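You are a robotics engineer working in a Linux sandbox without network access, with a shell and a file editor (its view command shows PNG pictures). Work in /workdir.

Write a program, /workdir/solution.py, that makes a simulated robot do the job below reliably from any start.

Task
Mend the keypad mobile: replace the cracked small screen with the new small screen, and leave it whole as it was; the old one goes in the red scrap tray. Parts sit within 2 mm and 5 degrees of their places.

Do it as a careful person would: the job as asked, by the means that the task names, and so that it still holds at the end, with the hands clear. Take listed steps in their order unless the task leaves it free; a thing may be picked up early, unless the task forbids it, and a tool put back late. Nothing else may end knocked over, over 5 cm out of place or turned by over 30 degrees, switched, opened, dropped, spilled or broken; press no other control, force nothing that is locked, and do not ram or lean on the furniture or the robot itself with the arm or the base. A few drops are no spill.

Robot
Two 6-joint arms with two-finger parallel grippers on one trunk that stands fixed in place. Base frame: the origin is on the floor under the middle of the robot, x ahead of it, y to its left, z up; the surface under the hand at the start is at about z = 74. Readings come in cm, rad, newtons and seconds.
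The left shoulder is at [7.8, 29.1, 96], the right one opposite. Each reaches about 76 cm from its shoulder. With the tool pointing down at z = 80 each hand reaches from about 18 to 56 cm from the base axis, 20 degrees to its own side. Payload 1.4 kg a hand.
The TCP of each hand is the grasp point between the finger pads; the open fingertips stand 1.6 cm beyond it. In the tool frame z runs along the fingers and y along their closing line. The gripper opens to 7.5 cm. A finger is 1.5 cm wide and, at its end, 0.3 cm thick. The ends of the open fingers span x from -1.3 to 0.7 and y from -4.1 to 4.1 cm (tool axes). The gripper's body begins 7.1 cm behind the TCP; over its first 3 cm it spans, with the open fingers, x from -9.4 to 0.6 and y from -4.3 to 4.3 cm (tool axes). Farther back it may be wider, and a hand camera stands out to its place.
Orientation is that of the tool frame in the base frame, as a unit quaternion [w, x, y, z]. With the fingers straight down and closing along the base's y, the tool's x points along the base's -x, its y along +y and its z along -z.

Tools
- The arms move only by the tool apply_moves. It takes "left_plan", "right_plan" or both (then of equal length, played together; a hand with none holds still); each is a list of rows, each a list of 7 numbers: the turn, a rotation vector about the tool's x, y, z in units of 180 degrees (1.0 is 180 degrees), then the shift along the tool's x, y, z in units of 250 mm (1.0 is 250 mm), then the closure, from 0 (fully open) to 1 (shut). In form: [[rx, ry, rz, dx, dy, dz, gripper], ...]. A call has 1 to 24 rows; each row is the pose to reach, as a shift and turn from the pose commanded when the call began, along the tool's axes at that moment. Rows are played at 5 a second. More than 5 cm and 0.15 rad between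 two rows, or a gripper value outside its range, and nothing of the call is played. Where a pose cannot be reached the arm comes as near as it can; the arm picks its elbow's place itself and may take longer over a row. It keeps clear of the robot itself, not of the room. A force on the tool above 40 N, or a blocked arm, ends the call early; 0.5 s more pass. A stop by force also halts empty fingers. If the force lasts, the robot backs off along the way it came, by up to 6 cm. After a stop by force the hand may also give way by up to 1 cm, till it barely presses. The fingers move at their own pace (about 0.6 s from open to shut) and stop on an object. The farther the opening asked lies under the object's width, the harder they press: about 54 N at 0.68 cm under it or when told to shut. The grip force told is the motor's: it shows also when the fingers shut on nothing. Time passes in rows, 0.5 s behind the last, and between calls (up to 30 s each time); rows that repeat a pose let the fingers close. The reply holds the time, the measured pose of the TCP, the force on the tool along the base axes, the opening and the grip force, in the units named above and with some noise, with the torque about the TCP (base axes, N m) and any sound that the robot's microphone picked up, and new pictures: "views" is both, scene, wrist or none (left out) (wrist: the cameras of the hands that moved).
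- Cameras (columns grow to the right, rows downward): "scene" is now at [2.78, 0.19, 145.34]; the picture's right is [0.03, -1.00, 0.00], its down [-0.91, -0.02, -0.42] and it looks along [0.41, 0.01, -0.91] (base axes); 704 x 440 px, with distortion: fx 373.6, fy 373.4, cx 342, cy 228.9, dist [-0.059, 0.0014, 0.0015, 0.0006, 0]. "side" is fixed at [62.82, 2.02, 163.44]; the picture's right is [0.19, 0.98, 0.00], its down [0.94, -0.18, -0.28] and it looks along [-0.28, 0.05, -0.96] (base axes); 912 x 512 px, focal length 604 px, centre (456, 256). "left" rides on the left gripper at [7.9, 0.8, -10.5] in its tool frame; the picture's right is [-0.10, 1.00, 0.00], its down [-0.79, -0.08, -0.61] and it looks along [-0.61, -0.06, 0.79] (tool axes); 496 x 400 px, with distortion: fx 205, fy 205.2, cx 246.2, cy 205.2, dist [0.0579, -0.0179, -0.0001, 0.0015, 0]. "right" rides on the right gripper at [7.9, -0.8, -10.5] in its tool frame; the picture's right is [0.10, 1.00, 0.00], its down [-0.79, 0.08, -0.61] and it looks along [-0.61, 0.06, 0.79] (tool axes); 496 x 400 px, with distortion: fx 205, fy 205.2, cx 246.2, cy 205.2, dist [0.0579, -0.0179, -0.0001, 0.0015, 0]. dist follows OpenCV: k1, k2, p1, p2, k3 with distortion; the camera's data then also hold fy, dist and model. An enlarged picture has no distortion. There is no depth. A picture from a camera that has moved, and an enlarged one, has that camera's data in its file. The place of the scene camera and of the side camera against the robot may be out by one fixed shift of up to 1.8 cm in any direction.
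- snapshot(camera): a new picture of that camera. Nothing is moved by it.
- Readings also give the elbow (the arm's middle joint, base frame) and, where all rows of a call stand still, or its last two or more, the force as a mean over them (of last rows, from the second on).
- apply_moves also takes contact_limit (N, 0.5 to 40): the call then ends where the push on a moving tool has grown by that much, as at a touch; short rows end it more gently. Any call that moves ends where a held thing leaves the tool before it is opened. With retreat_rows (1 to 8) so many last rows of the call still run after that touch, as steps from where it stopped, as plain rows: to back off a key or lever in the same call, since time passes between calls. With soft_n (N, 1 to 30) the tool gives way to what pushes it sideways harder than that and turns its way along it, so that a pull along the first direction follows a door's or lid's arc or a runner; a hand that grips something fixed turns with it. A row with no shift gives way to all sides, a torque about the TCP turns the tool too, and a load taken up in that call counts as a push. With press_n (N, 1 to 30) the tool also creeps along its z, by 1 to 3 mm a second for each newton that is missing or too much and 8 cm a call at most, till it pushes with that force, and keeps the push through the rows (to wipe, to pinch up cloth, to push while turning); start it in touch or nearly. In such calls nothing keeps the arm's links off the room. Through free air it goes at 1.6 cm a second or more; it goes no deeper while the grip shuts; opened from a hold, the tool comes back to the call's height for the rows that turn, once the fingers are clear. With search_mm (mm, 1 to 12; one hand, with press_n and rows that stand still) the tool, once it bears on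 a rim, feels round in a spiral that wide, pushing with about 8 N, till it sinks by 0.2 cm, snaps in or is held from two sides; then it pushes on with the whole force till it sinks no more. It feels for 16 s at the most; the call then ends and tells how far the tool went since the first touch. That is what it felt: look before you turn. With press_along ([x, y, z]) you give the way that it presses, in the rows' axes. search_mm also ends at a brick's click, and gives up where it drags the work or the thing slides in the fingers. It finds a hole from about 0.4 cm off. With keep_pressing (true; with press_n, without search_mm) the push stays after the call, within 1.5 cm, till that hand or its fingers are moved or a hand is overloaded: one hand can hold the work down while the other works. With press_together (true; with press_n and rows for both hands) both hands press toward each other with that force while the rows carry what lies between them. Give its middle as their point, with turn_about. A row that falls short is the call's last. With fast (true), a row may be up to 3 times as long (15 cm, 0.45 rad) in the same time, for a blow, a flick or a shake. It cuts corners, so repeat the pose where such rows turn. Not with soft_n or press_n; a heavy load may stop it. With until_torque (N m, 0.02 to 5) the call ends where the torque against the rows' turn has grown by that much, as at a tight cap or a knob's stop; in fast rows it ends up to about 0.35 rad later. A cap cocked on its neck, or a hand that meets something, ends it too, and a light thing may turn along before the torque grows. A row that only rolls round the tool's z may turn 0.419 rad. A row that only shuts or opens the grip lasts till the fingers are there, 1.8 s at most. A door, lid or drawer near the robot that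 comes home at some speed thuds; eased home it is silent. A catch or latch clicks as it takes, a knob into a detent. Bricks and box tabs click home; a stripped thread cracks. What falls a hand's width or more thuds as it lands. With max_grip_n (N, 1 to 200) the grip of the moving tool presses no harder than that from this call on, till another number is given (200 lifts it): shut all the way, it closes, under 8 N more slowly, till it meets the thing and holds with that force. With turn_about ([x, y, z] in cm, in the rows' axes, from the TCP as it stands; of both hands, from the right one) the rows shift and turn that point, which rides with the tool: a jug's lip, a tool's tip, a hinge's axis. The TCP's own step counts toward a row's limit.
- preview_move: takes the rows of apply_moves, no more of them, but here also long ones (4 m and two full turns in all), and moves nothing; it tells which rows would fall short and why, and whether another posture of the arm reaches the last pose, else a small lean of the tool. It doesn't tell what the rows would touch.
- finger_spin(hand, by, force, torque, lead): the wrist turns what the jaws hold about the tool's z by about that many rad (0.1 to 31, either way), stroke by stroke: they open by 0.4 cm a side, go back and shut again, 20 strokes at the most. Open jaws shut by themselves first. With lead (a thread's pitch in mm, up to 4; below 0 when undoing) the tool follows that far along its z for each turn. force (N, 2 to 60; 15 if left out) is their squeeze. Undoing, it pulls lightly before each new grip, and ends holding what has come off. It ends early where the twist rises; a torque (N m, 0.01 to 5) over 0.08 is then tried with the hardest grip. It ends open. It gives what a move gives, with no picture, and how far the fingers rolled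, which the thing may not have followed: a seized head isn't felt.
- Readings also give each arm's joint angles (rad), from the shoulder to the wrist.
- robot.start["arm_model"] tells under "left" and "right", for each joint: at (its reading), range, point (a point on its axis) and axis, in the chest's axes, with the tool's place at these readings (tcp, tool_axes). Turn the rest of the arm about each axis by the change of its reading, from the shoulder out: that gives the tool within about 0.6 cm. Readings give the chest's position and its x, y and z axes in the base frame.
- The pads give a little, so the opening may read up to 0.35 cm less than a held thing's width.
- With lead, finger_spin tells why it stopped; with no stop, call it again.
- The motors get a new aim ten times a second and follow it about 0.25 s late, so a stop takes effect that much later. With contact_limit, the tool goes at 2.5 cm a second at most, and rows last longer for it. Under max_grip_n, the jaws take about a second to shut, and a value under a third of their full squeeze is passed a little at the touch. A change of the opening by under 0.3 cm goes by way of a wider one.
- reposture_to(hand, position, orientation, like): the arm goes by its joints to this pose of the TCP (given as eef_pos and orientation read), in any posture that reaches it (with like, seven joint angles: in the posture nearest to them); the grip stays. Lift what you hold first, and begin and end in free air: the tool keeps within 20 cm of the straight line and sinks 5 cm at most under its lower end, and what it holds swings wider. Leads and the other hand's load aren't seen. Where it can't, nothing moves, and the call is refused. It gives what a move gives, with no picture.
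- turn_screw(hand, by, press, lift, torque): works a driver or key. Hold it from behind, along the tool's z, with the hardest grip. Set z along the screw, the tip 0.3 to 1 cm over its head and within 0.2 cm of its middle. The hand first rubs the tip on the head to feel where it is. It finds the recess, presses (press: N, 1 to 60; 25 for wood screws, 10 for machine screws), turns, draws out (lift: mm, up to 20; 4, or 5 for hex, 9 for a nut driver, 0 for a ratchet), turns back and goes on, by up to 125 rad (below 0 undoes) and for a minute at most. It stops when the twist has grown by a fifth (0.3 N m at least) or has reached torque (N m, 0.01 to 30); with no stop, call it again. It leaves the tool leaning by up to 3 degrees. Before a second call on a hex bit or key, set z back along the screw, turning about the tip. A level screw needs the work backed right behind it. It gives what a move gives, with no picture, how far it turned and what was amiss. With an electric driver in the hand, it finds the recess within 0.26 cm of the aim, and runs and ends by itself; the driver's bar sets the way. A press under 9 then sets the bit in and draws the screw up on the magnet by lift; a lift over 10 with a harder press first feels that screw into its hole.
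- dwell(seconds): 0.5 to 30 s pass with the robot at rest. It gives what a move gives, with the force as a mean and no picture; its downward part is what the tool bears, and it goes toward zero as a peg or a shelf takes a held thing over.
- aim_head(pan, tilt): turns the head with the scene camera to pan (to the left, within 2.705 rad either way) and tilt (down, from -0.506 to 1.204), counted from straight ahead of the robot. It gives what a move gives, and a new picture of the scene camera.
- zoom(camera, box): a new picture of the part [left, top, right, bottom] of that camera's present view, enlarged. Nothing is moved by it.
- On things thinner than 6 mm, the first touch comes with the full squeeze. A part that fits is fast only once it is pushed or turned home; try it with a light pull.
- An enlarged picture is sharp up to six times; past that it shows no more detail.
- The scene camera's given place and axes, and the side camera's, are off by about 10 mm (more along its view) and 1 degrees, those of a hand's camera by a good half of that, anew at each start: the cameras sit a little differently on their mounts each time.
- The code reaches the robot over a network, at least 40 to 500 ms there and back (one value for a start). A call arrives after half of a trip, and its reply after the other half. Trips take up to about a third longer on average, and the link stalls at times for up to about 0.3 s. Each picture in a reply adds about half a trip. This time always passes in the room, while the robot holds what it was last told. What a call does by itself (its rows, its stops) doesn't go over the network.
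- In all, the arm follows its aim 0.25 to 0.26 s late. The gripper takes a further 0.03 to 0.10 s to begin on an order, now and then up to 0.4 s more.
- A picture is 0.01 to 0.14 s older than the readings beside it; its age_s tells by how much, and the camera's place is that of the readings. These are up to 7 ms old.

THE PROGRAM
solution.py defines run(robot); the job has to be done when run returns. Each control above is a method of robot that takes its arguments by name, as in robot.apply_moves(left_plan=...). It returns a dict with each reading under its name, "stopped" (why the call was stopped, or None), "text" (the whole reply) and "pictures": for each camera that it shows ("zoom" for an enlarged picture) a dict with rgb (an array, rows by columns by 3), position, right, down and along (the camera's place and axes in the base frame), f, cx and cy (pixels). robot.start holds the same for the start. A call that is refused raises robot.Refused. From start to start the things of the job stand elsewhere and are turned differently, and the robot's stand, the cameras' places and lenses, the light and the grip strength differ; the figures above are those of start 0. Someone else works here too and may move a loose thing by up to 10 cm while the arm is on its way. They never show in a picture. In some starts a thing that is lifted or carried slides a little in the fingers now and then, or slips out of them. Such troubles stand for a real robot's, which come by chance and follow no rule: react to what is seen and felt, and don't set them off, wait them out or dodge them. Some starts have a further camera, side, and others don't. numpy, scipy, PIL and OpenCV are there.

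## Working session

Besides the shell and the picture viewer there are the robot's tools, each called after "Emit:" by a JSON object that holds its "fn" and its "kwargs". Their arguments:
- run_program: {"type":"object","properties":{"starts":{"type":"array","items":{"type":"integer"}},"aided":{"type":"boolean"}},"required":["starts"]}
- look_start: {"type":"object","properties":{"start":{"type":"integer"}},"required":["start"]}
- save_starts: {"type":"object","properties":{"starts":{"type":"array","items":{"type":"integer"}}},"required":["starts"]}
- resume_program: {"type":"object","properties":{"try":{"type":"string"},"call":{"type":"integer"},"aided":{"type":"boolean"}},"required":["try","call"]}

Start 0 reads:
t: 0.0
left_eef_pos: [28.74, 16.65, 100.04]
left_orientation: [-0.007, 0.001, 1.0, 0.002]
left_force: [-0.2, -0.1, 0.2]
left_ft_torque: [-0.02, 0.03, 0.0]
left_opening: 7.52
left_grip_force: 0.0
left_joint angles: [0.456, 0.129, 0.0, 1.609, 1.417, 1.567, 0.454]
left_elbow: [10.67, 27.33, 122.27]
right_eef_pos: [27.09, -2.74, 95.95]
right_orientation: [-0.002, 0.0, 1.0, 0.001]
right_force: [-0.1, 0.8, 0.8]
right_ft_torque: [0.0, -0.01, 0.01]
right_opening: 7.51
right_grip_force: 0.0
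right_joint angles: [0.819, 0.394, 0.0, 1.433, 1.316, 1.567, 0.817]
right_elbow: [14.36, -21.21, 120.2]
chest position: [0.01, -0.0, 96.0]
chest axes: [[1.0, -0.0002, 0.0], [0.0002, 1.0, 0.0], [0.0, 0.0, 1.0]]
head pan, tilt: [0.026, 1.143]
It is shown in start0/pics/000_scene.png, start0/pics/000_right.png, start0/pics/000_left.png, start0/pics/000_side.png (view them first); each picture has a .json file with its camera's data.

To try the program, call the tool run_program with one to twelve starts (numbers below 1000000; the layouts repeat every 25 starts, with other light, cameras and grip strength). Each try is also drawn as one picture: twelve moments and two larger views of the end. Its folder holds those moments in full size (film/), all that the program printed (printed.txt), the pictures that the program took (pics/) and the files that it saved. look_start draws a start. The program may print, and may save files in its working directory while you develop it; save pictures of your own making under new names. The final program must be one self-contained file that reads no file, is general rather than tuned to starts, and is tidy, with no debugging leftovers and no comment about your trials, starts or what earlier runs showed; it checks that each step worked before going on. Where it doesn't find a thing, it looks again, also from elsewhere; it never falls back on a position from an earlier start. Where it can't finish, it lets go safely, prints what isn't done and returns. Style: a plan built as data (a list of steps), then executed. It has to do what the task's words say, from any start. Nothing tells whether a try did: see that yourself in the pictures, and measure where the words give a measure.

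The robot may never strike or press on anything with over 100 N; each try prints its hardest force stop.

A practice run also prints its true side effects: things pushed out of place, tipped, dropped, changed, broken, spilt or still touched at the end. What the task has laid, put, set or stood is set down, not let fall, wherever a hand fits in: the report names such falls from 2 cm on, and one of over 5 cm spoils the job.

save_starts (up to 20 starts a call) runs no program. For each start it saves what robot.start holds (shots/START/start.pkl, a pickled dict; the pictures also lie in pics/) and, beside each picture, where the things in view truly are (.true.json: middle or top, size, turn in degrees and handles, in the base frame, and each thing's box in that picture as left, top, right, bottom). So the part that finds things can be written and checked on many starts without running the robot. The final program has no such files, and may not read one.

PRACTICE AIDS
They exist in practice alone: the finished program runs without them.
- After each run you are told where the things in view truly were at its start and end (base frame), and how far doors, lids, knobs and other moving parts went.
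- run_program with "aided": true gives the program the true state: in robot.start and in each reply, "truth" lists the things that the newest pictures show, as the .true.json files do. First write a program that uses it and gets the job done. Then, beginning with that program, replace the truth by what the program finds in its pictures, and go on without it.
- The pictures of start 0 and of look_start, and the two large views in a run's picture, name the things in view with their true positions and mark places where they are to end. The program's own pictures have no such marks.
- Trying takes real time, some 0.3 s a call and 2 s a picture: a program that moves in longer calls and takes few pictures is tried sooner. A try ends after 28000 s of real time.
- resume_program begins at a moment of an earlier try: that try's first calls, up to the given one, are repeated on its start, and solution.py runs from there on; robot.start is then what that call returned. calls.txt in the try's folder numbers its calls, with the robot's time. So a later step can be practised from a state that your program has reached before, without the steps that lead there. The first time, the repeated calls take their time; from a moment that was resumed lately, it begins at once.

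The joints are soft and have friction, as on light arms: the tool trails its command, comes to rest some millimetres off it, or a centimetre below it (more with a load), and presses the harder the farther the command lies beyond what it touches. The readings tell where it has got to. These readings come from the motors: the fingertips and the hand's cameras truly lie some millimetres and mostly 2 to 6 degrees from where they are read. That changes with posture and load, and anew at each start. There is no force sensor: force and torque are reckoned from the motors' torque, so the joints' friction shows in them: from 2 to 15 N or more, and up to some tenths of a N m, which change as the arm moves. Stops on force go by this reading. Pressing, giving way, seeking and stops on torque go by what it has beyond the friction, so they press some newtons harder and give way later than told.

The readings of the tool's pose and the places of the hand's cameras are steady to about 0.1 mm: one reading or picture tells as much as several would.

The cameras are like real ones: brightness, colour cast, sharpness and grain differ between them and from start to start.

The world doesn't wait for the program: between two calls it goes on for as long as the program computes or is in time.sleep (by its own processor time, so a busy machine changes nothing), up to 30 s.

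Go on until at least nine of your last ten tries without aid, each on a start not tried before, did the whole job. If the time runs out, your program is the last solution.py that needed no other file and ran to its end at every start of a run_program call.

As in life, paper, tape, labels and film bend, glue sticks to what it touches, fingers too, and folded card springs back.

```bash
cd /workdir; ls -laR . | head -60; cat start0/pics/*.json; nproc; python3 -V
```

```text
.:
total 16
drwxr-xr-x  4 agent agent 4096 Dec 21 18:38 .
drwxr-xr-x 22 root  root  4096 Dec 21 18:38 ..
drwxr-xr-x  2 agent agent 4096 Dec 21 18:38 pics
drwxr-xr-x  3 agent agent 4096 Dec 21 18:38 start0

./pics:
total 8
drwxr-xr-x 2 agent agent 4096 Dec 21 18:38 .
drwxr-xr-x 4 agent agent 4096 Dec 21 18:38 ..

./start0:
total 12
drwxr-xr-x 3 agent agent 4096 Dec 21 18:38 .
drwxr-xr-x 4 agent agent 4096 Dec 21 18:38 ..
drwxr-xr-x 2 agent agent 4096 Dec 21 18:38 pics

./start0/pics:
total 1600
drwxr-xr-x 2 agent agent   4096 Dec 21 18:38 .
drwxr-xr-x 3 agent agent   4096 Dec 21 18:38 ..
-rw-r--r-- 1 agent agent    274 Jan  1  1970 000_left.json
-rw-r--r-- 1 agent agent 290793 Jan  1  1970 000_left.png
-rw-r--r-- 1 agent agent    274 Jan  1  1970 000_right.json
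-rw-r--r-- 1 agent agent 265156 Jan  1  1970 000_right.png
-rw-r--r-- 1 agent agent    271 Jan  1  1970 000_scene.json
-rw-r--r-- 1 agent agent 421645 Jan  1  1970 000_scene.png
-rw-r--r-- 1 agent agent    194 Jan  1  1970 000_side.json
-rw-r--r-- 1 agent agent 630937 Jan  1  1970 000_side.png
{"position": [20.92, 17.45, 110.54], "right": [0.0997, 0.995, 0.003], "down": [0.7959, -0.0815, 0.5999], "along": [0.5971, -0.0574, -0.8001], "f": 205.0, "cx": 246.2, "cy": 205.2, "fy": 205.2, "dist": [0.0579, -0.0179, -0.0001, 0.0015, 0], "model": "radial", "age_s": 0.056}{"position": [19.14, -3.46, 106.46], "right": [-0.0978, 0.9952, 0.0031], "down": [0.7897, 0.0757, 0.6088], "along": [0.6056, 0.062, -0.7934], "f": 205.0, "cx": 246.2, "cy": 205.2, "fy": 205.2, "dist": [0.0579, -0.0179, -0.0001, 0.0015, 0], "model": "radial", "age_s": 0.029}{"position": [2.78, 0.19, 145.34], "right": [0.0257, -0.9997, 0.0], "down": [-0.9095, -0.0234, -0.4151], "along": [0.4149, 0.0107, -0.9098], "f": 373.6, "cx": 342.0, "cy": 228.9, "fy": 373.4, "dist": [-0.059, 0.0014, 0.0015, 0.0006, 0], "model": "radial", "age_s": 0.039}{"position": [62.82, 2.02, 163.44], "right": [0.1925, 0.9813, 0.0], "down": [0.9407, -0.1845, -0.2846], "along": [-0.2793, 0.0548, -0.9586], "f": 603.9, "cx": 456.0, "cy": 256.0, "age_s": 0.034}2
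Python 3.13.15
```

View /workdir/start0/pics/000_scene.png

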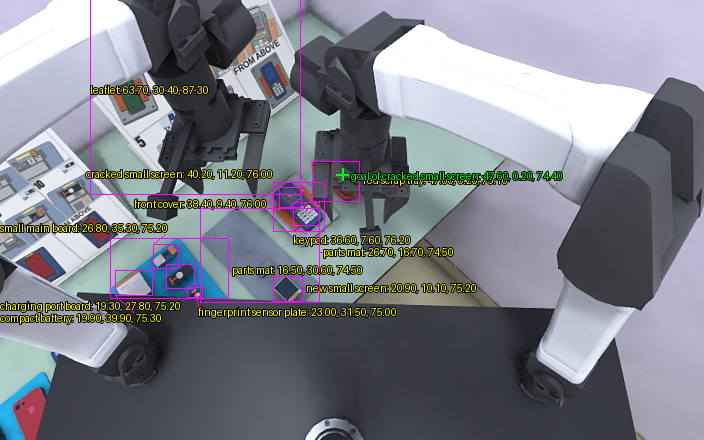

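View /workdir/start0/pics/000_right.png

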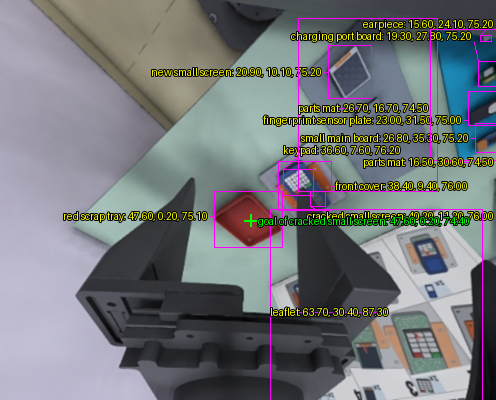

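View /workdir/start0/pics/000_left.png

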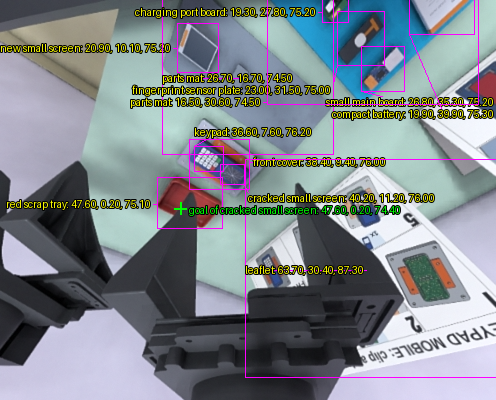

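View /workdir/start0/pics/000_side.png

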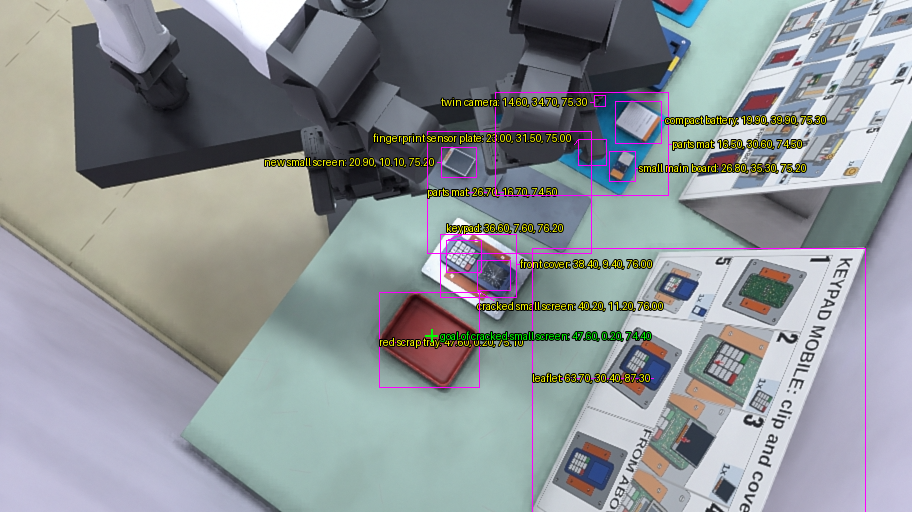

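Emit:
{"fn": "save_starts", "kwargs": {"starts": [0,1,2,3,4,5,6,7,8,9,10,11,12,13,14,15,16,17,18,19]}}

```text
shots/0: start.pkl, pics/000_scene.true.json, pics/000_right.true.json, pics/000_left.true.json, pics/000_side.true.json
shots/1: start.pkl, pics/000_scene.true.json, pics/000_right.true.json, pics/000_left.true.json, pics/000_side.true.json
shots/2: start.pkl, pics/000_scene.true.json, pics/000_right.true.json, pics/000_left.true.json, pics/000_side.true.json
shots/3: start.pkl, pics/000_scene.true.json, pics/000_right.true.json, pics/000_left.true.json, pics/000_side.true.json
shots/4: start.pkl, pics/000_scene.true.json, pics/000_right.true.json, pics/000_left.true.json, pics/000_side.true.json
shots/5: start.pkl, pics/000_scene.true.json, pics/000_right.true.json, pics/000_left.true.json, pics/000_side.true.json
shots/6: start.pkl, pics/000_scene.true.json, pics/000_right.true.json, pics/000_left.true.json, pics/000_side.true.json
shots/7: start.pkl, pics/000_scene.true.json, pics/000_right.true.json, pics/000_left.true.json, pics/000_side.true.json
shots/8: start.pkl, pics/000_scene.true.json, pics/000_right.true.json, pics/000_left.true.json, pics/000_side.true.json
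shots/9: start.pkl, pics/000_scene.true.json, pics/000_right.true.json, pics/000_left.true.json, pics/000_side.true.json
shots/10: start.pkl, pics/000_scene.true.json, pics/000_right.true.json, pics/000_left.true.json, pics/000_side.true.json
shots/11: start.pkl, pics/000_scene.true.json, pics/000_right.true.json, pics/000_left.true.json, pics/000_side.true.json
shots/12: start.pkl, pics/000_scene.true.json, pics/000_right.true.json, pics/000_left.true.json, pics/000_side.true.json
shots/13: start.pkl, pics/000_scene.true.json, pics/000_right.true.json, pics/000_left.true.json, pics/000_side.true.json
shots/14: start.pkl, pics/000_scene.true.json, pics/000_right.true.json, pics/000_left.true.json, pics/000_side.true.json
shots/15: start.pkl, pics/000_scene.true.json, pics/000_right.true.json, pics/000_left.true.json, pics/000_side.true.json
shots/16: start.pkl, pics/000_scene.true.json, pics/000_right.true.json, pics/000_left.true.json, pics/000_side.true.json
shots/17: start.pkl, pics/000_scene.true.json, pics/000_right.true.json, pics/000_left.true.json, pics/000_side.true.json
shots/18: start.pkl, pics/000_scene.true.json, pics/000_right.true.json, pics/000_left.true.json, pics/000_side.true.json
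shots/19: start.pkl, pics/000_scene.true.json, pics/000_right.true.json, pics/000_left.true.json, pics/000_side.true.json
```

```bash
cd /workdir; ls -R shots | head -40; cat shots/0/pics/*side.true.json; python3 -c "
import pickle
d=pickle.load(open('shots/0/start.pkl','rb'))
for k,v in d.items():
    if k!='pictures': print(k,repr(v))
print({k:list(v.keys()) for k,v in d['pictures'].items()})
"; python3 -c "import cv2,scipy,numpy;print(cv2.__version__,scipy.__version__,numpy.__version__)"; pip list 2>/dev/null; free -g
```

```text
shots:
0
1
10
11
12
13
14
15
16
17
18
19
2
3
4
5
6
7
8
9

shots/0:
pics
start.pkl

shots/0/pics:
000_left.json
000_left.png
000_left.true.json
000_right.json
000_right.png
000_right.true.json
000_scene.json
000_scene.png
000_scene.true.json
000_side.json
000_side.png
000_side.true.json

{"time_s": 0.0, "things": [{"name": "keypad", "centre": [36.6, 7.6, 76.2], "size": [3.8, 4.4, 0.8], "yaw": -45.0, "tilt": 0, "foot_top_z": [75.8, 76.6], "box": [446, 240, 481, 272]}, {"name": "new small screen", "centre": [20.9, 10.1, 75.2], "size": [3.4, 4.4, 0.4], "yaw": -41.0, "tilt": 0, "foot_top_z": [75.0, 75.4], "box": [441, 147, 476, 177]}, {"name": "front cover", "centre": [38.4, 9.4, 76.0], "size": [4.8, 11.2, 0.9], "yaw": -45.0, "tilt": 0, "foot_top_z": [75.6, 76.5], "box": [440, 234, 516, 297]}, {"name": "cracked small screen", "centre": [40.2, 11.2, 76.0], "size": [3.4, 4.4, 0.4], "yaw": -45.0, "tilt": 0, "foot_top_z": [75.8, 76.2], "box": [477, 260, 510, 290]}, {"name": "scrap", "top": [47.6, 0.2, 74.4], "size": [8.9, 11.4], "yaw": -45.0}, {"name": "parts mat", "centre": [26.7, 16.7, 74.5], "size": [10.4, 25.0, 1.0], "yaw": -41.0, "tilt": 0, "foot_top_z": [74.0, 75.0], "box": [427, 131, 591, 253]}, {"name": "charging port board", "centre": [19.3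, 27.8, 75.2], "size": [2.5, 1.8, 0.4], "yaw": -48.0, "tilt": 0, "foot_top_z": [75.0, 75.4]}, {"name": "earpiece", "centre": [15.6, 24.1, 75.2], "size": [1.1, 1.3, 0.5], "yaw": -42.0, "tilt": 0, "foot_top_z": [75.0, 75.5]}, {"name": "fingerprint sensor plate", "centre": [23.0, 31.5, 75.0], "size": [5.1, 2.2, 0.5], "yaw": -47.0, "tilt": 0, "foot_top_z": [74.8, 75.3], "box": [578, 139, 606, 165]}, {"name": "red scrap tray", "centre": [47.6, 0.2, 75.1], "size": [9.5, 12.0, 2.2], "yaw": -45.0, "tilt": 0, "foot_top_z": [74.0, 76.2], "box": [379, 292, 479, 387]}, {"name": "small main board", "centre": [26.8, 35.3, 75.2], "size": [4.8, 2.2, 0.4], "yaw": -43.0, "tilt": 0, "foot_top_z": [75.0, 75.4], "box": [609, 151, 635, 181]}, {"name": "parts mat", "centre": [16.5, 30.6, 74.5], "size": [16.4, 26.0, 1.0], "yaw": -45.0, "tilt": 0, "foot_top_z": [74.0, 75.0], "box": [495, 92, 668, 195]}, {"name": "twin camera", "centre": [14.6, 34.7, 75.3], "size": [2.4, 1.3, 0.7], "yaw": -49.0, "tilt": 0, "foot_top_z": [75.0, 75.7], "box": [594, 95, 605, 106]}, {"name": "compact battery", "centre": [19.9, 39.9, 75.3], "size": [5.1, 5.6, 0.6], "yaw": -47.0, "tilt": 0, "foot_top_z": [75.0, 75.6], "box": [615, 101, 661, 143]}, {"name": "leaflet", "centre": [63.7, 30.4, 87.3], "size": [42.0, 19.3, 26.5], "yaw": -41.0, "tilt": 0, "foot_top_z": [74.0, 100.5], "box": [532, 248, 865, 512]}]}stopped None
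text 't: 0.0\nleft_eef_pos: [28.74, 16.65, 100.04]\nleft_orientation: [-0.007, 0.001, 1.0, 0.002]\nleft_force: [-0.2, -0.1, 0.2]\nleft_ft_torque: [-0.02, 0.03, 0.0]\nleft_opening: 7.52\nleft_grip_force: 0.0\nleft_joint angles: [0.456, 0.129, 0.0, 1.609, 1.417, 1.567, 0.454]\nleft_elbow: [10.67, 27.33, 122.27]\nright_eef_pos: [27.09, -2.74, 95.95]\nright_orientation: [-0.002, 0.0, 1.0, 0.001]\nright_force: [-0.1, 0.8, 0.8]\nright_ft_torque: [0.0, -0.01, 0.01]\nright_opening: 7.51\nright_grip_force: 0.0\nright_joint angles: [0.819, 0.394, 0.0, 1.433, 1.316, 1.567, 0.817]\nright_elbow: [14.36, -21.21, 120.2]\nchest position: [0.01, -0.0, 96.0]\nchest axes: [[1.0, -0.0002, 0.0], [0.0002, 1.0, 0.0], [0.0, 0.0, 1.0]]\nhead pan, tilt: [0.026, 1.143]'
t 0.0
left_eef_pos [28.74, 16.65, 100.04]
left_orientation [-0.007, 0.001, 1.0, 0.002]
left_force [-0.2, -0.1, 0.2]
left_ft_torque [-0.02, 0.03, 0.0]
left_opening 7.52
left_grip_force 0.0
left_joint angles [0.456, 0.129, 0.0, 1.609, 1.417, 1.567, 0.454]
left_elbow [10.67, 27.33, 122.27]
right_eef_pos [27.09, -2.74, 95.95]
right_orientation [-0.002, 0.0, 1.0, 0.001]
right_force [-0.1, 0.8, 0.8]
right_ft_torque [0.0, -0.01, 0.01]
right_opening 7.51
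right_grip_force 0.0
right_joint angles [0.819, 0.394, 0.0, 1.433, 1.316, 1.567, 0.817]
right_elbow [14.36, -21.21, 120.2]
chest position [0.01, -0.0, 96.0]
chest axes [[1.0, -0.0002, 0.0], [0.0002, 1.0, 0.0], [0.0, 0.0, 1.0]]
head pan, tilt [0.026, 1.143]
arm_model {'left': {'at': [0.45553, 0.12863, 0.0, 1.61007, 1.41668, 1.56783, 0.45344], 'range': [[-2.58309, 3.01942], [-1.53589, 2.05949], [0.0, 0.0], [0.03491, 3.05433], [-1.53589, 1.53589], [0.03491, 3.10669], [-2.05949, 2.05949]], 'point': [[6.0, 30.0, -4.09], [7.79, 29.12, 0.0], [7.79, 29.12, 0.0], [10.84, 27.63, 26.18], [33.43, 16.56, 28.0], [36.89, 14.87, 20.55], [33.29, 16.62, 17.07]], 'axis': [[0.0, 0.0, -1.0], [0.44, 0.898, 0.0], [0.0, 0.0, 0.0], [0.44, 0.898, 0.0], [0.44, 0.898, 0.0], [0.8979, -0.4399, -0.0137], [0.0136, -0.0034, 0.9999]], 'slides': [False, False, False, False, False, False, False], 'tcp': [28.71, 16.67, 4.04], 'tool_axes': [[-0.9999, 0.002, 0.0136], [0.0021, 1.0, 0.0034], [-0.0136, 0.0034, -0.9999]]}, 'right': {'at': [0.81786, 0.39375, 0.0, 1.43309, 1.31598, 1.56713, 0.81716], 'range': [[-2.58309, 3.01942], [-1.53589, 2.05949], [0.0, 0.0], [0.03491, 3.05433], [-1.53589, 1.53589], [0.03491, 3.10669], [-2.05949, 2.05949]], 'point': [[6.0, -30.0, -4.09], [7.37, -28.54, 0.0], [7.37, -28.54, 0.0], [14.29, -21.15, 24.38], [31.54, -2.74, 23.98], [34.24, 0.13, 16.57], [31.52, -2.75, 13.05]], 'axis': [[0.0, 0.0, 1.0], [-0.7297, 0.6838, 0.0], [0.0, 0.0, 0.0], [-0.7297, 0.6838, 0.0], [-0.7297, 0.6838, 0.0], [-0.6838, -0.7297, 0.0012], [-0.0035, 0.0016, -1.0]], 'slides': [False, False, False, False, False, False, False], 'tcp': [27.08, -2.73, -0.04], 'tool_axes': [[-1.0, -0.0008, 0.0035], [-0.0008, 1.0, 0.0016], [-0.0035, 0.0016, -1.0]]}}
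{'scene': ['position', 'right', 'down', 'along', 'f', 'cx', 'cy', 'fy', 'dist', 'model', 'age_s', 'rgb'], 'right': ['position', 'right', 'down', 'along', 'f', 'cx', 'cy', 'fy', 'dist', 'model', 'age_s', 'rgb'], 'left': ['position', 'right', 'down', 'along', 'f', 'cx', 'cy', 'fy', 'dist', 'model', 'age_s', 'rgb'], 'side': ['position', 'right', 'down', 'along', 'f', 'cx', 'cy', 'age_s', 'rgb']}
4.12.0 1.16.1 2.3.5
               total        used        free      shared  buff/cache   available
Mem:               3           0           3           0           0           3
Swap:              0           0           0
```

Emit:
{"fn": "save_starts", "kwargs": {"starts": [20,21,22,23,24]}}

```text
shots/20: start.pkl, pics/000_scene.true.json, pics/000_right.true.json, pics/000_left.true.json, pics/000_side.true.json
shots/21: start.pkl, pics/000_scene.true.json, pics/000_right.true.json, pics/000_left.true.json, pics/000_side.true.json
shots/22: start.pkl, pics/000_scene.true.json, pics/000_right.true.json, pics/000_left.true.json, pics/000_side.true.json
shots/23: start.pkl, pics/000_scene.true.json, pics/000_right.true.json, pics/000_left.true.json, pics/000_side.true.json
shots/24: start.pkl, pics/000_scene.true.json, pics/000_right.true.json, pics/000_left.true.json, pics/000_side.true.json
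```

```bash
cd /workdir; cat > lst.py <<'E'
import pickle,json,glob,sys
for s in range(25):
    try: d=pickle.load(open(f'shots/{s}/start.pkl','rb'))
    except: continue
    T={}
    for f in glob.glob(f'shots/{s}/pics/*.true.json'):
        for t in json.load(open(f))['things']:
            T[(t['name'],tuple(t.get('centre',t.get('top'))))]=t
    print('==',s,list(d['pictures']),'L',d['left_eef_pos'],'R',d['right_eef_pos'],d['head pan, tilt'],d['chest position'])
    for (n,c),t in sorted(T.items()):
        if n in('front cover','new small screen','red scrap tray','parts mat','leaflet','cracked small screen','keypad'): print('    ',n,c,t['size'],t['yaw'])
    print('    other:',[n for n,c in T if n not in('front cover','new small screen','red scrap tray','parts mat','leaflet','cracked small screen','keypad','scrap')])
E
python3 lst.py
```

```text
== 0 ['scene', 'right', 'left', 'side'] L [28.74, 16.65, 100.04] R [27.09, -2.74, 95.95] [0.026, 1.143] [0.01, -0.0, 96.0]
     cracked small screen (40.2, 11.2, 76.0) [3.4, 4.4, 0.4] -45.0
     front cover (38.4, 9.4, 76.0) [4.8, 11.2, 0.9] -45.0
     keypad (36.6, 7.6, 76.2) [3.8, 4.4, 0.8] -45.0
     leaflet (63.7, 30.4, 87.3) [42.0, 19.3, 26.5] -41.0
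     new small screen (20.9, 10.1, 75.2) [3.4, 4.4, 0.4] -41.0
     parts mat (16.5, 30.6, 74.5) [16.4, 26.0, 1.0] -45.0
     parts mat (26.7, 16.7, 74.5) [10.4, 25.0, 1.0] -41.0
     red scrap tray (47.6, 0.2, 75.1) [9.5, 12.0, 2.2] -45.0
    other: ['charging port board', 'earpiece', 'fingerprint sensor plate', 'small main board', 'twin camera', 'compact battery']
== 1 ['scene', 'right', 'left', 'side'] L [35.07, 18.28, 95.96] R [30.95, -12.64, 99.95] [0.237, 1.079] [-0.01, 0.01, 96.0]
     cracked small screen (50.8, 7.7, 76.0) [3.4, 4.4, 0.4] -45.0
     front cover (49.0, 5.9, 76.0) [4.8, 11.2, 0.9] -45.0
     keypad (47.2, 4.0, 76.2) [3.8, 4.4, 0.8] -45.0
     new small screen (31.4, 8.8, 75.2) [3.4, 4.4, 0.4] -52.0
     parts mat (27.1, 27.1, 74.5) [16.4, 26.0, 1.0] -45.0
     parts mat (38.3, 14.2, 74.5) [10.4, 25.0, 1.0] -52.0
    other: ['charging port board', 'earpiece', 'fingerprint sensor plate', 'vibration motor', 'small main board', 'twin camera', 'loudspeaker', 'slotted speaker mesh', 'compact battery']
== 2 ['scene', 'right', 'left', 'side'] L [28.55, 17.1, 102.36] R [32.44, -7.91, 95.93] [-0.115, 1.133] [-0.0, 0.0, 96.0]
     cracked small screen (43.8, 7.7, 76.0) [3.4, 4.4, 0.4] -45.0
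     front cover (41.9, 5.9, 76.0) [4.8, 11.2, 0.9] -45.0
     keypad (40.1, 4.0, 76.2) [3.8, 4.4, 0.8] -45.0
     leaflet (63.6, 30.6, 87.3) [42.0, 19.3, 26.5] -50.0
     new small screen (22.8, 3.7, 75.2) [3.4, 4.4, 0.4] -36.0
     parts mat (20.0, 27.1, 74.5) [16.4, 26.0, 1.0] -45.0
     parts mat (28.1, 10.8, 74.5) [10.4, 25.0, 1.0] -36.0
     red scrap tray (51.1, -3.3, 75.1) [9.5, 12.0, 2.2] -45.0
    other: ['charging port board', 'earpiece', 'fingerprint sensor plate', 'small main board', 'twin camera', 'compact battery']
== 3 ['scene', 'right', 'left', 'side'] L [34.91, 18.44, 95.95] R [31.92, -9.49, 95.96] [-0.164, 1.087] [0.0, 0.0, 96.0]
     cracked small screen (47.3, 4.2, 76.0) [3.4, 4.4, 0.4] -45.0
     front cover (45.5, 2.3, 76.0) [4.8, 11.2, 0.9] -45.0
     keypad (43.6, 0.5, 76.2) [3.8, 4.4, 0.8] -45.0
     new small screen (29.5, 3.9, 75.2) [3.4, 4.4, 0.4] -44.0
     parts mat (23.5, 23.5, 74.5) [16.4, 26.0, 1.0] -45.0
     parts mat (35.6, 10.2, 74.5) [10.4, 25.0, 1.0] -44.0
     red scrap tray (54.7, -6.9, 75.1) [9.5, 12.0, 2.2] -45.0
    other: ['fingerprint sensor plate', 'charging port board', 'small main board', 'earpiece', 'twin camera', 'compact battery', 'vibration motor', 'loudspeaker']
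== 4 ['scene', 'right', 'left', 'side'] L [34.08, 19.82, 95.99] R [30.3, -13.89, 100.42] [0.08, 1.065] [0.01, 0.01, 96.01]
     cracked small screen (47.3, 4.2, 76.0) [3.4, 4.4, 0.4] -45.0
     front cover (45.5, 2.3, 76.0) [4.8, 11.2, 0.9] -45.0
     keypad (43.6, 0.5, 76.2) [3.8, 4.4, 0.8] -45.0
     leaflet (67.2, 21.9, 87.3) [42.0, 19.3, 26.5] -52.0
     new small screen (31.8, 7.0, 75.2) [3.4, 4.4, 0.4] -41.0
     parts mat (23.6, 23.5, 74.5) [16.4, 26.0, 1.0] -45.0
     parts mat (37.6, 13.6, 74.5) [10.4, 25.0, 1.0] -41.0
    other: ['fingerprint sensor plate', 'charging port board', 'small main board', 'earpiece', 'twin camera', 'compact battery', 'vibration motor', 'loudspeaker']
== 5 ['scene', 'right', 'left', 'side'] L [33.25, 20.84, 96.1] R [26.56, -6.25, 95.97] [-0.106, 1.059] [0.01, -0.0, 96.0]
     cracked small screen (50.8, 7.7, 76.0) [3.4, 4.4, 0.4] -45.0
     front cover (49.0, 5.9, 76.0) [4.8, 11.2, 0.9] -45.0
     keypad (47.2, 4.0, 76.2) [3.8, 4.4, 0.8] -45.0
     new small screen (33.1, 8.6, 75.2) [3.4, 4.4, 0.4] -39.0
     parts mat (27.1, 27.1, 74.5) [16.4, 26.0, 1.0] -45.0
     parts mat (38.6, 15.5, 74.5) [10.4, 25.0, 1.0] -39.0
    other: ['charging port board', 'earpiece', 'fingerprint sensor plate', 'vibration motor', 'small main board', 'twin camera', 'loudspeaker', 'slotted speaker mesh', 'compact battery']
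== 6 ['scene', 'right', 'left', 'side'] L [35.29, 17.75, 95.97] R [26.53, -5.99, 95.94] [0.25, 1.087] [-0.01, -0.01, 96.0]
     cracked small screen (50.8, 7.7, 76.0) [3.4, 4.4, 0.4] -45.0
     front cover (49.0, 5.9, 76.0) [4.8, 11.2, 0.9] -45.0
     keypad (47.2, 4.0, 76.2) [3.8, 4.4, 0.8] -45.0
     new small screen (33.3, 9.2, 75.2) [3.4, 4.4, 0.4] -40.0
     parts mat (27.1, 27.1, 74.5) [16.4, 26.0, 1.0] -45.0
     parts mat (39.0, 16.0, 74.5) [10.4, 25.0, 1.0] -40.0
    other: ['charging port board', 'earpiece', 'fingerprint sensor plate', 'vibration motor', 'small main board', 'twin camera', 'loudspeaker', 'slotted speaker mesh', 'compact battery']
== 7 ['scene', 'right', 'left', 'side'] L [26.8, 5.36, 96.01] R [33.25, -21.21, 99.0] [-0.07, 1.063] [-0.01, 0.01, 96.0]
     cracked small screen (51.4, -5.5, 76.0) [3.4, 4.4, 0.4] -90.0
     front cover (48.8, -5.5, 76.0) [4.8, 11.2, 0.9] -90.0
     keypad (46.2, -5.5, 76.2) [3.8, 4.4, 0.8] -90.0
     new small screen (34.0, 7.3, 75.2) [3.4, 4.4, 0.4] -85.0
     parts mat (42.7, 8.1, 74.5) [10.4, 25.0, 1.0] -85.0
     parts mat (48.3, 25.0, 74.5) [16.4, 26.0, 1.0] -90.0
     red scrap tray (48.8, -18.5, 75.1) [9.5, 12.0, 2.2] -90.0
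    other: ['vibration motor', 'earpiece', 'charging port board', 'slotted speaker mesh', 'loudspeaker', 'fingerprint sensor plate', 'twin camera', 'small main board']
== 8 ['scene', 'right', 'left', 'side'] L [31.37, 11.8, 95.99] R [29.26, -15.9, 102.19] [-0.024, 1.086] [0.01, -0.0, 96.01]
     cracked small screen (46.4, -0.5, 76.0) [3.4, 4.4, 0.4] -90.0
     front cover (43.8, -0.5, 76.0) [4.8, 11.2, 0.9] -90.0
     keypad (41.2, -0.5, 76.2) [3.8, 4.4, 0.8] -90.0
     new small screen (33.3, 14.7, 75.2) [3.4, 4.4, 0.4] -97.0
     parts mat (42.0, 13.7, 74.5) [10.4, 25.0, 1.0] -97.0
     parts mat (43.3, 30.0, 74.5) [16.4, 26.0, 1.0] -90.0
     red scrap tray (43.8, -13.5, 75.1) [9.5, 12.0, 2.2] -90.0
    other: ['vibration motor', 'earpiece', 'charging port board', 'fingerprint sensor plate', 'slotted speaker mesh', 'loudspeaker', 'twin camera', 'small main board']
== 9 ['scene', 'right', 'left', 'side'] L [34.93, 18.6, 95.98] R [31.34, -11.37, 95.99] [-0.01, 0.951] [0.01, 0.01, 95.98]
     cracked small screen (47.3, 4.2, 76.0) [3.4, 4.4, 0.4] -45.0
     front cover (45.5, 2.3, 76.0) [4.8, 11.2, 0.9] -45.0
     keypad (43.6, 0.5, 76.2) [3.8, 4.4, 0.8] -45.0
     new small screen (27.8, 1.1, 75.2) [3.4, 4.4, 0.4] -39.0
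     parts mat (23.6, 23.5, 74.5) [16.4, 26.0, 1.0] -45.0
     parts mat (33.4, 7.9, 74.5) [10.4, 25.0, 1.0] -39.0
     red scrap tray (54.7, -6.9, 75.1) [9.5, 12.0, 2.2] -45.0
    other: ['fingerprint sensor plate', 'charging port board', 'small main board', 'earpiece', 'twin camera', 'compact battery', 'vibration motor', 'loudspeaker']
== 10 ['scene', 'right', 'left', 'side'] L [29.8, 15.17, 100.91] R [26.52, -6.41, 100.95] [0.134, 1.033] [0.02, -0.01, 95.99]
     cracked small screen (50.8, 7.7, 76.0) [3.4, 4.4, 0.4] -45.0
     front cover (49.0, 5.9, 76.0) [4.8, 11.2, 0.9] -45.0
     keypad (47.2, 4.0, 76.2) [3.8, 4.4, 0.8] -45.0
     new small screen (33.0, 8.9, 75.2) [3.4, 4.4, 0.4] -44.0
     parts mat (27.1, 27.1, 74.5) [16.4, 26.0, 1.0] -45.0
     parts mat (39.1, 15.2, 74.5) [10.4, 25.0, 1.0] -44.0
    other: ['earpiece', 'vibration motor', 'charging port board', 'fingerprint sensor plate', 'loudspeaker', 'slotted speaker mesh', 'twin camera', 'small main board', 'compact battery']
== 11 ['scene', 'right', 'left', 'side'] L [34.48, 19.39, 95.96] R [26.63, -6.51, 98.81] [0.014, 0.929] [0.01, -0.0, 96.0]
     cracked small screen (50.8, 7.7, 76.0) [3.4, 4.4, 0.4] -45.0
     front cover (49.0, 5.9, 76.0) [4.8, 11.2, 0.9] -45.0
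     keypad (47.2, 4.0, 76.2) [3.8, 4.4, 0.8] -45.0
     new small screen (35.2, 11.1, 75.2) [3.4, 4.4, 0.4] -46.0
     parts mat (27.1, 27.1, 74.5) [16.4, 26.0, 1.0] -45.0
     parts mat (41.5, 17.2, 74.5) [10.4, 25.0, 1.0] -46.0
    other: ['charging port board', 'earpiece', 'fingerprint sensor plate', 'vibration motor', 'small main board', 'twin camera', 'loudspeaker', 'compact battery', 'slotted speaker mesh']
== 12 ['scene', 'right', 'left', 'side'] L [25.5, 9.48, 101.07] R [35.36, -17.43, 95.95] [-0.049, 1.07] [0.01, -0.01, 95.99]
     cracked small screen (47.3, 4.2, 76.0) [3.4, 4.4, 0.4] -45.0
     front cover (45.5, 2.3, 76.0) [4.8, 11.2, 0.9] -45.0
     keypad (43.6, 0.5, 76.2) [3.8, 4.4, 0.8] -45.0
     new small screen (29.1, 5.4, 75.2) [3.4, 4.4, 0.4] -43.0
     parts mat (23.6, 23.5, 74.5) [16.4, 26.0, 1.0] -45.0
     parts mat (35.0, 11.9, 74.5) [10.4, 25.0, 1.0] -43.0
     red scrap tray (54.7, -6.9, 75.1) [9.5, 12.0, 2.2] -45.0
    other: ['vibration motor', 'earpiece', 'charging port board', 'fingerprint sensor plate', 'loudspeaker', 'twin camera', 'small main board', 'compact battery']
== 13 ['scene', 'right', 'left', 'side'] L [30.89, 12.78, 96.05] R [35.45, -17.12, 95.94] [-0.072, 1.077] [-0.01, 0.0, 96.0]
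     cracked small screen (47.3, 4.2, 76.0) [3.4, 4.4, 0.4] -45.0
     front cover (45.5, 2.3, 76.0) [4.8, 11.2, 0.9] -45.0
     keypad (43.6, 0.5, 76.2) [3.8, 4.4, 0.8] -45.0
     new small screen (29.4, 6.4, 75.2) [3.4, 4.4, 0.4] -51.0
     parts mat (23.6, 23.5, 74.5) [16.4, 26.0, 1.0] -45.0
     parts mat (36.2, 12.0, 74.5) [10.4, 25.0, 1.0] -51.0
     red scrap tray (54.7, -6.9, 75.1) [9.5, 12.0, 2.2] -45.0
    other: ['charging port board', 'earpiece', 'fingerprint sensor plate', 'vibration motor', 'small main board', 'loudspeaker', 'twin camera', 'compact battery']
== 14 ['scene', 'right', 'left', 'side'] L [31.25, 11.49, 98.21] R [30.32, -13.72, 95.99] [-0.248, 1.131] [-0.0, 0.02, 96.0]
     cracked small screen (46.4, -0.5, 76.0) [3.4, 4.4, 0.4] -90.0
     front cover (43.8, -0.5, 76.0) [4.8, 11.2, 0.9] -90.0
     keypad (41.2, -0.5, 76.2) [3.8, 4.4, 0.8] -90.0
     new small screen (32.0, 13.6, 75.2) [3.4, 4.4, 0.4] -90.0
     parts mat (40.8, 13.7, 74.5) [10.4, 25.0, 1.0] -90.0
     parts mat (43.3, 30.0, 74.5) [16.4, 26.0, 1.0] -90.0
     red scrap tray (43.8, -13.5, 75.1) [9.5, 12.0, 2.2] -90.0
    other: ['vibration motor', 'earpiece', 'charging port board', 'fingerprint sensor plate', 'slotted speaker mesh', 'loudspeaker', 'twin camera', 'small main board']
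== 15 ['scene', 'right', 'left', 'side'] L [35.19, 17.87, 95.97] R [26.02, -7.93, 101.26] [-0.031, 1.1] [-0.0, 0.01, 96.0]
     cracked small screen (47.3, 11.2, 76.0) [3.4, 4.4, 0.4] -45.0
     front cover (45.5, 9.4, 76.0) [4.8, 11.2, 0.9] -45.0
     keypad (43.6, 7.6, 76.2) [3.8, 4.4, 0.8] -45.0
     new small screen (26.4, 6.6, 75.2) [3.4, 4.4, 0.4] -40.0
     parts mat (23.6, 30.6, 74.5) [16.4, 26.0, 1.0] -45.0
     parts mat (32.0, 13.3, 74.5) [10.4, 25.0, 1.0] -40.0
     red scrap tray (54.7, 0.2, 75.1) [9.5, 12.0, 2.2] -45.0
    other: ['charging port board', 'earpiece', 'fingerprint sensor plate', 'vibration motor', 'small main board', 'twin camera', 'loudspeaker', 'compact battery']
== 16 ['scene', 'right', 'left', 'side'] L [30.25, 25.34, 96.02] R [26.55, -6.06, 95.98] [-0.082, 1.134] [0.01, 0.01, 95.99]
     cracked small screen (40.2, 11.2, 76.0) [3.4, 4.4, 0.4] -45.0
     front cover (38.4, 9.4, 76.0) [4.8, 11.2, 0.9] -45.0
     keypad (36.6, 7.6, 76.2) [3.8, 4.4, 0.8] -45.0
     leaflet (25.9, 64.1, 87.3) [42.0, 19.3, 26.5] -45.0
     leaflet (67.1, 20.0, 87.3) [42.0, 19.3, 26.5] -39.0
     new small screen (22.7, 13.9, 75.2) [3.4, 4.4, 0.4] -51.0
     parts mat (16.5, 30.6, 74.5) [16.4, 26.0, 1.0] -45.0
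     parts mat (29.5, 19.4, 74.5) [10.4, 25.0, 1.0] -51.0
     red scrap tray (47.6, 0.2, 75.1) [9.5, 12.0, 2.2] -45.0
    other: ['fingerprint sensor plate', 'small main board', 'charging port board', 'earpiece', 'compact battery']
== 17 ['scene', 'right', 'left', 'side'] L [34.39, 19.69, 95.95] R [30.6, -13.24, 95.98] [-0.051, 0.967] [-0.02, -0.02, 96.0]
     cracked small screen (47.3, 4.2, 76.0) [3.4, 4.4, 0.4] -45.0
     front cover (45.5, 2.3, 76.0) [4.8, 11.2, 0.9] -45.0
     keypad (43.6, 0.5, 76.2) [3.8, 4.4, 0.8] -45.0
     new small screen (28.2, 4.8, 75.2) [3.4, 4.4, 0.4] -42.0
     parts mat (23.6, 23.5, 74.5) [16.4, 26.0, 1.0] -45.0
     parts mat (34.1, 11.3, 74.5) [10.4, 25.0, 1.0] -42.0
     red scrap tray (54.7, -6.9, 75.1) [9.5, 12.0, 2.2] -45.0
    other: ['fingerprint sensor plate', 'small main board', 'charging port board', 'earpiece', 'compact battery', 'twin camera', 'vibration motor', 'loudspeaker']
== 18 ['scene', 'right', 'left', 'side'] L [33.87, 20.22, 95.98] R [31.43, -11.32, 99.03] [-0.222, 0.948] [-0.0, 0.01, 95.99]
     cracked small screen (50.8, 7.7, 76.0) [3.4, 4.4, 0.4] -45.0
     front cover (49.0, 5.9, 76.0) [4.8, 11.2, 0.9] -45.0
     keypad (47.2, 4.0, 76.2) [3.8, 4.4, 0.8] -45.0
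     new small screen (31.6, 8.2, 75.2) [3.4, 4.4, 0.4] -43.0
     parts mat (27.1, 27.1, 74.5) [16.4, 26.0, 1.0] -45.0
     parts mat (37.6, 14.6, 74.5) [10.4, 25.0, 1.0] -43.0
    other: ['charging port board', 'earpiece', 'fingerprint sensor plate', 'vibration motor', 'small main board', 'twin camera', 'loudspeaker', 'compact battery', 'slotted speaker mesh']
== 19 ['scene', 'right', 'left', 'side'] L [32.18, 22.75, 99.49] R [26.73, -5.66, 98.81] [-0.171, 0.878] [0.01, 0.01, 96.0]
     cracked small screen (54.4, 11.2, 76.0) [3.4, 4.4, 0.4] -45.0
     front cover (52.5, 9.4, 76.0) [4.8, 11.2, 0.9] -45.0
     keypad (50.7, 7.6, 76.2) [3.8, 4.4, 0.8] -45.0
     new small screen (34.3, 10.6, 75.2) [3.4, 4.4, 0.4] -46.0
     parts mat (30.6, 30.6, 74.5) [16.4, 26.0, 1.0] -45.0
     parts mat (40.7, 16.6, 74.5) [10.4, 25.0, 1.0] -46.0
    other: ['earpiece', 'charging port board', 'vibration motor', 'fingerprint sensor plate', 'loudspeaker', 'slotted speaker mesh', 'twin camera', 'small main board', 'compact battery']
== 20 ['scene', 'right', 'left', 'side'] L [30.13, 14.41, 99.22] R [31.95, -9.53, 95.94] [0.311, 1.136] [0.01, 0.01, 95.99]
     cracked small screen (43.8, 7.7, 76.0) [3.4, 4.4, 0.4] -45.0
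     front cover (41.9, 5.9, 76.0) [4.8, 11.2, 0.9] -45.0
     keypad (40.1, 4.0, 76.2) [3.8, 4.4, 0.8] -45.0
     leaflet (64.8, 27.4, 87.3) [42.0, 19.3, 26.5] -47.0
     new small screen (25.3, 8.9, 75.2) [3.4, 4.4, 0.4] -47.0
     parts mat (20.0, 27.1, 74.5) [16.4, 26.0, 1.0] -45.0
     parts mat (31.7, 14.9, 74.5) [10.4, 25.0, 1.0] -47.0
     red scrap tray (51.1, -3.3, 75.1) [9.5, 12.0, 2.2] -45.0
    other: ['charging port board', 'earpiece', 'fingerprint sensor plate', 'small main board', 'compact battery']
== 21 ['scene', 'right', 'left', 'side'] L [31.64, 11.0, 95.98] R [35.06, -18.1, 95.92] [-0.031, 1.065] [-0.01, -0.0, 96.01]
     cracked small screen (51.4, -5.5, 76.0) [3.4, 4.4, 0.4] -90.0
     front cover (48.8, -5.5, 76.0) [4.8, 11.2, 0.9] -90.0
     keypad (46.2, -5.5, 76.2) [3.8, 4.4, 0.8] -90.0
     new small screen (34.0, 9.3, 75.2) [3.4, 4.4, 0.4] -97.0
     parts mat (42.7, 8.2, 74.5) [10.4, 25.0, 1.0] -97.0
     parts mat (48.3, 25.0, 74.5) [16.4, 26.0, 1.0] -90.0
     red scrap tray (48.8, -18.5, 75.1) [9.5, 12.0, 2.2] -90.0
    other: ['vibration motor', 'earpiece', 'slotted speaker mesh', 'charging port board', 'loudspeaker', 'fingerprint sensor plate', 'twin camera', 'small main board']
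== 22 ['scene', 'right', 'left', 'side'] L [31.06, 11.97, 98.37] R [31.2, -11.62, 95.98] [-0.14, 1.075] [0.02, -0.01, 96.0]
     cracked small screen (47.3, 4.2, 76.0) [3.4, 4.4, 0.4] -45.0
     front cover (45.5, 2.3, 76.0) [4.8, 11.2, 0.9] -45.0
     keypad (43.6, 0.5, 76.2) [3.8, 4.4, 0.8] -45.0
     new small screen (30.9, 7.2, 75.2) [3.4, 4.4, 0.4] -52.0
     parts mat (23.6, 23.5, 74.5) [16.4, 26.0, 1.0] -45.0
     parts mat (37.8, 12.6, 74.5) [10.4, 25.0, 1.0] -52.0
     red scrap tray (54.7, -6.9, 75.1) [9.5, 12.0, 2.2] -45.0
    other: ['earpiece', 'charging port board', 'vibration motor', 'fingerprint sensor plate', 'small main board', 'loudspeaker', 'twin camera', 'compact battery']
== 23 ['scene', 'right', 'left', 'side'] L [35.71, 16.98, 95.97] R [31.32, -11.3, 99.64] [-0.093, 1.072] [-0.01, -0.02, 95.99]
     cracked small screen (47.3, 4.2, 76.0) [3.4, 4.4, 0.4] -45.0
     front cover (45.5, 2.3, 76.0) [4.8, 11.2, 0.9] -45.0
     keypad (43.6, 0.5, 76.2) [3.8, 4.4, 0.8] -45.0
     new small screen (36.0, 11.0, 75.2) [3.4, 4.4, 0.4] -51.0
     parts mat (23.6, 23.5, 74.5) [16.4, 26.0, 1.0] -45.0
     parts mat (42.8, 16.6, 74.5) [10.4, 25.0, 1.0] -51.0
     red scrap tray (54.7, -6.9, 75.1) [9.5, 12.0, 2.2] -45.0
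    other: ['fingerprint sensor plate', 'charging port board', 'small main board', 'earpiece', 'vibration motor', 'twin camera', 'compact battery', 'loudspeaker']
== 24 ['scene', 'right', 'left', 'side'] L [30.13, 14.2, 102.12] R [31.53, -10.82, 95.97] [0.119, 1.077] [-0.01, 0.0, 96.0]
     cracked small screen (47.3, 4.2, 76.0) [3.4, 4.4, 0.4] -45.0
     front cover (45.5, 2.3, 76.0) [4.8, 11.2, 0.9] -45.0
     keypad (43.6, 0.5, 76.2) [3.8, 4.4, 0.8] -45.0
     new small screen (29.1, 7.5, 75.2) [3.4, 4.4, 0.4] -46.0
     parts mat (23.5, 23.5, 74.5) [16.4, 26.0, 1.0] -45.0
     parts mat (35.5, 13.6, 74.5) [10.4, 25.0, 1.0] -46.0
     red scrap tray (54.7, -6.9, 75.1) [9.5, 12.0, 2.2] -45.0
    other: ['earpiece', 'charging port board', 'vibration motor', 'fingerprint sensor plate', 'small main board', 'loudspeaker', 'twin camera', 'compact battery']
```

```bash
cd /workdir; mkdir -p v; cat > mont.py <<'E'
import pickle,sys,numpy as np,cv2
cam=sys.argv[1]; ss=list(map(int,sys.argv[3:])); 
ims=[]
for s in ss:
    d=pickle.load(open(f'shots/{s}/start.pkl','rb'))
    im=d['pictures'][cam]['rgb'][...,::-1].copy()
    cv2.putText(im,str(s),(5,25),0,.8,(0,255,255),2); ims.append(im)
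n=2 if cam=='side' else 3
while len(ims)%n: ims.append(ims[0]*0)
cv2.imwrite(sys.argv[2],np.vstack([np.hstack(ims[i:i+n]) for i in range(0,len(ims),n)]))
E
python3 mont.py side v/a.png 1 2 7 14 16 19; python3 mont.py scene v/b.png 1 2 3 7 14 16 19 21 23
```

```text
(no output)
```

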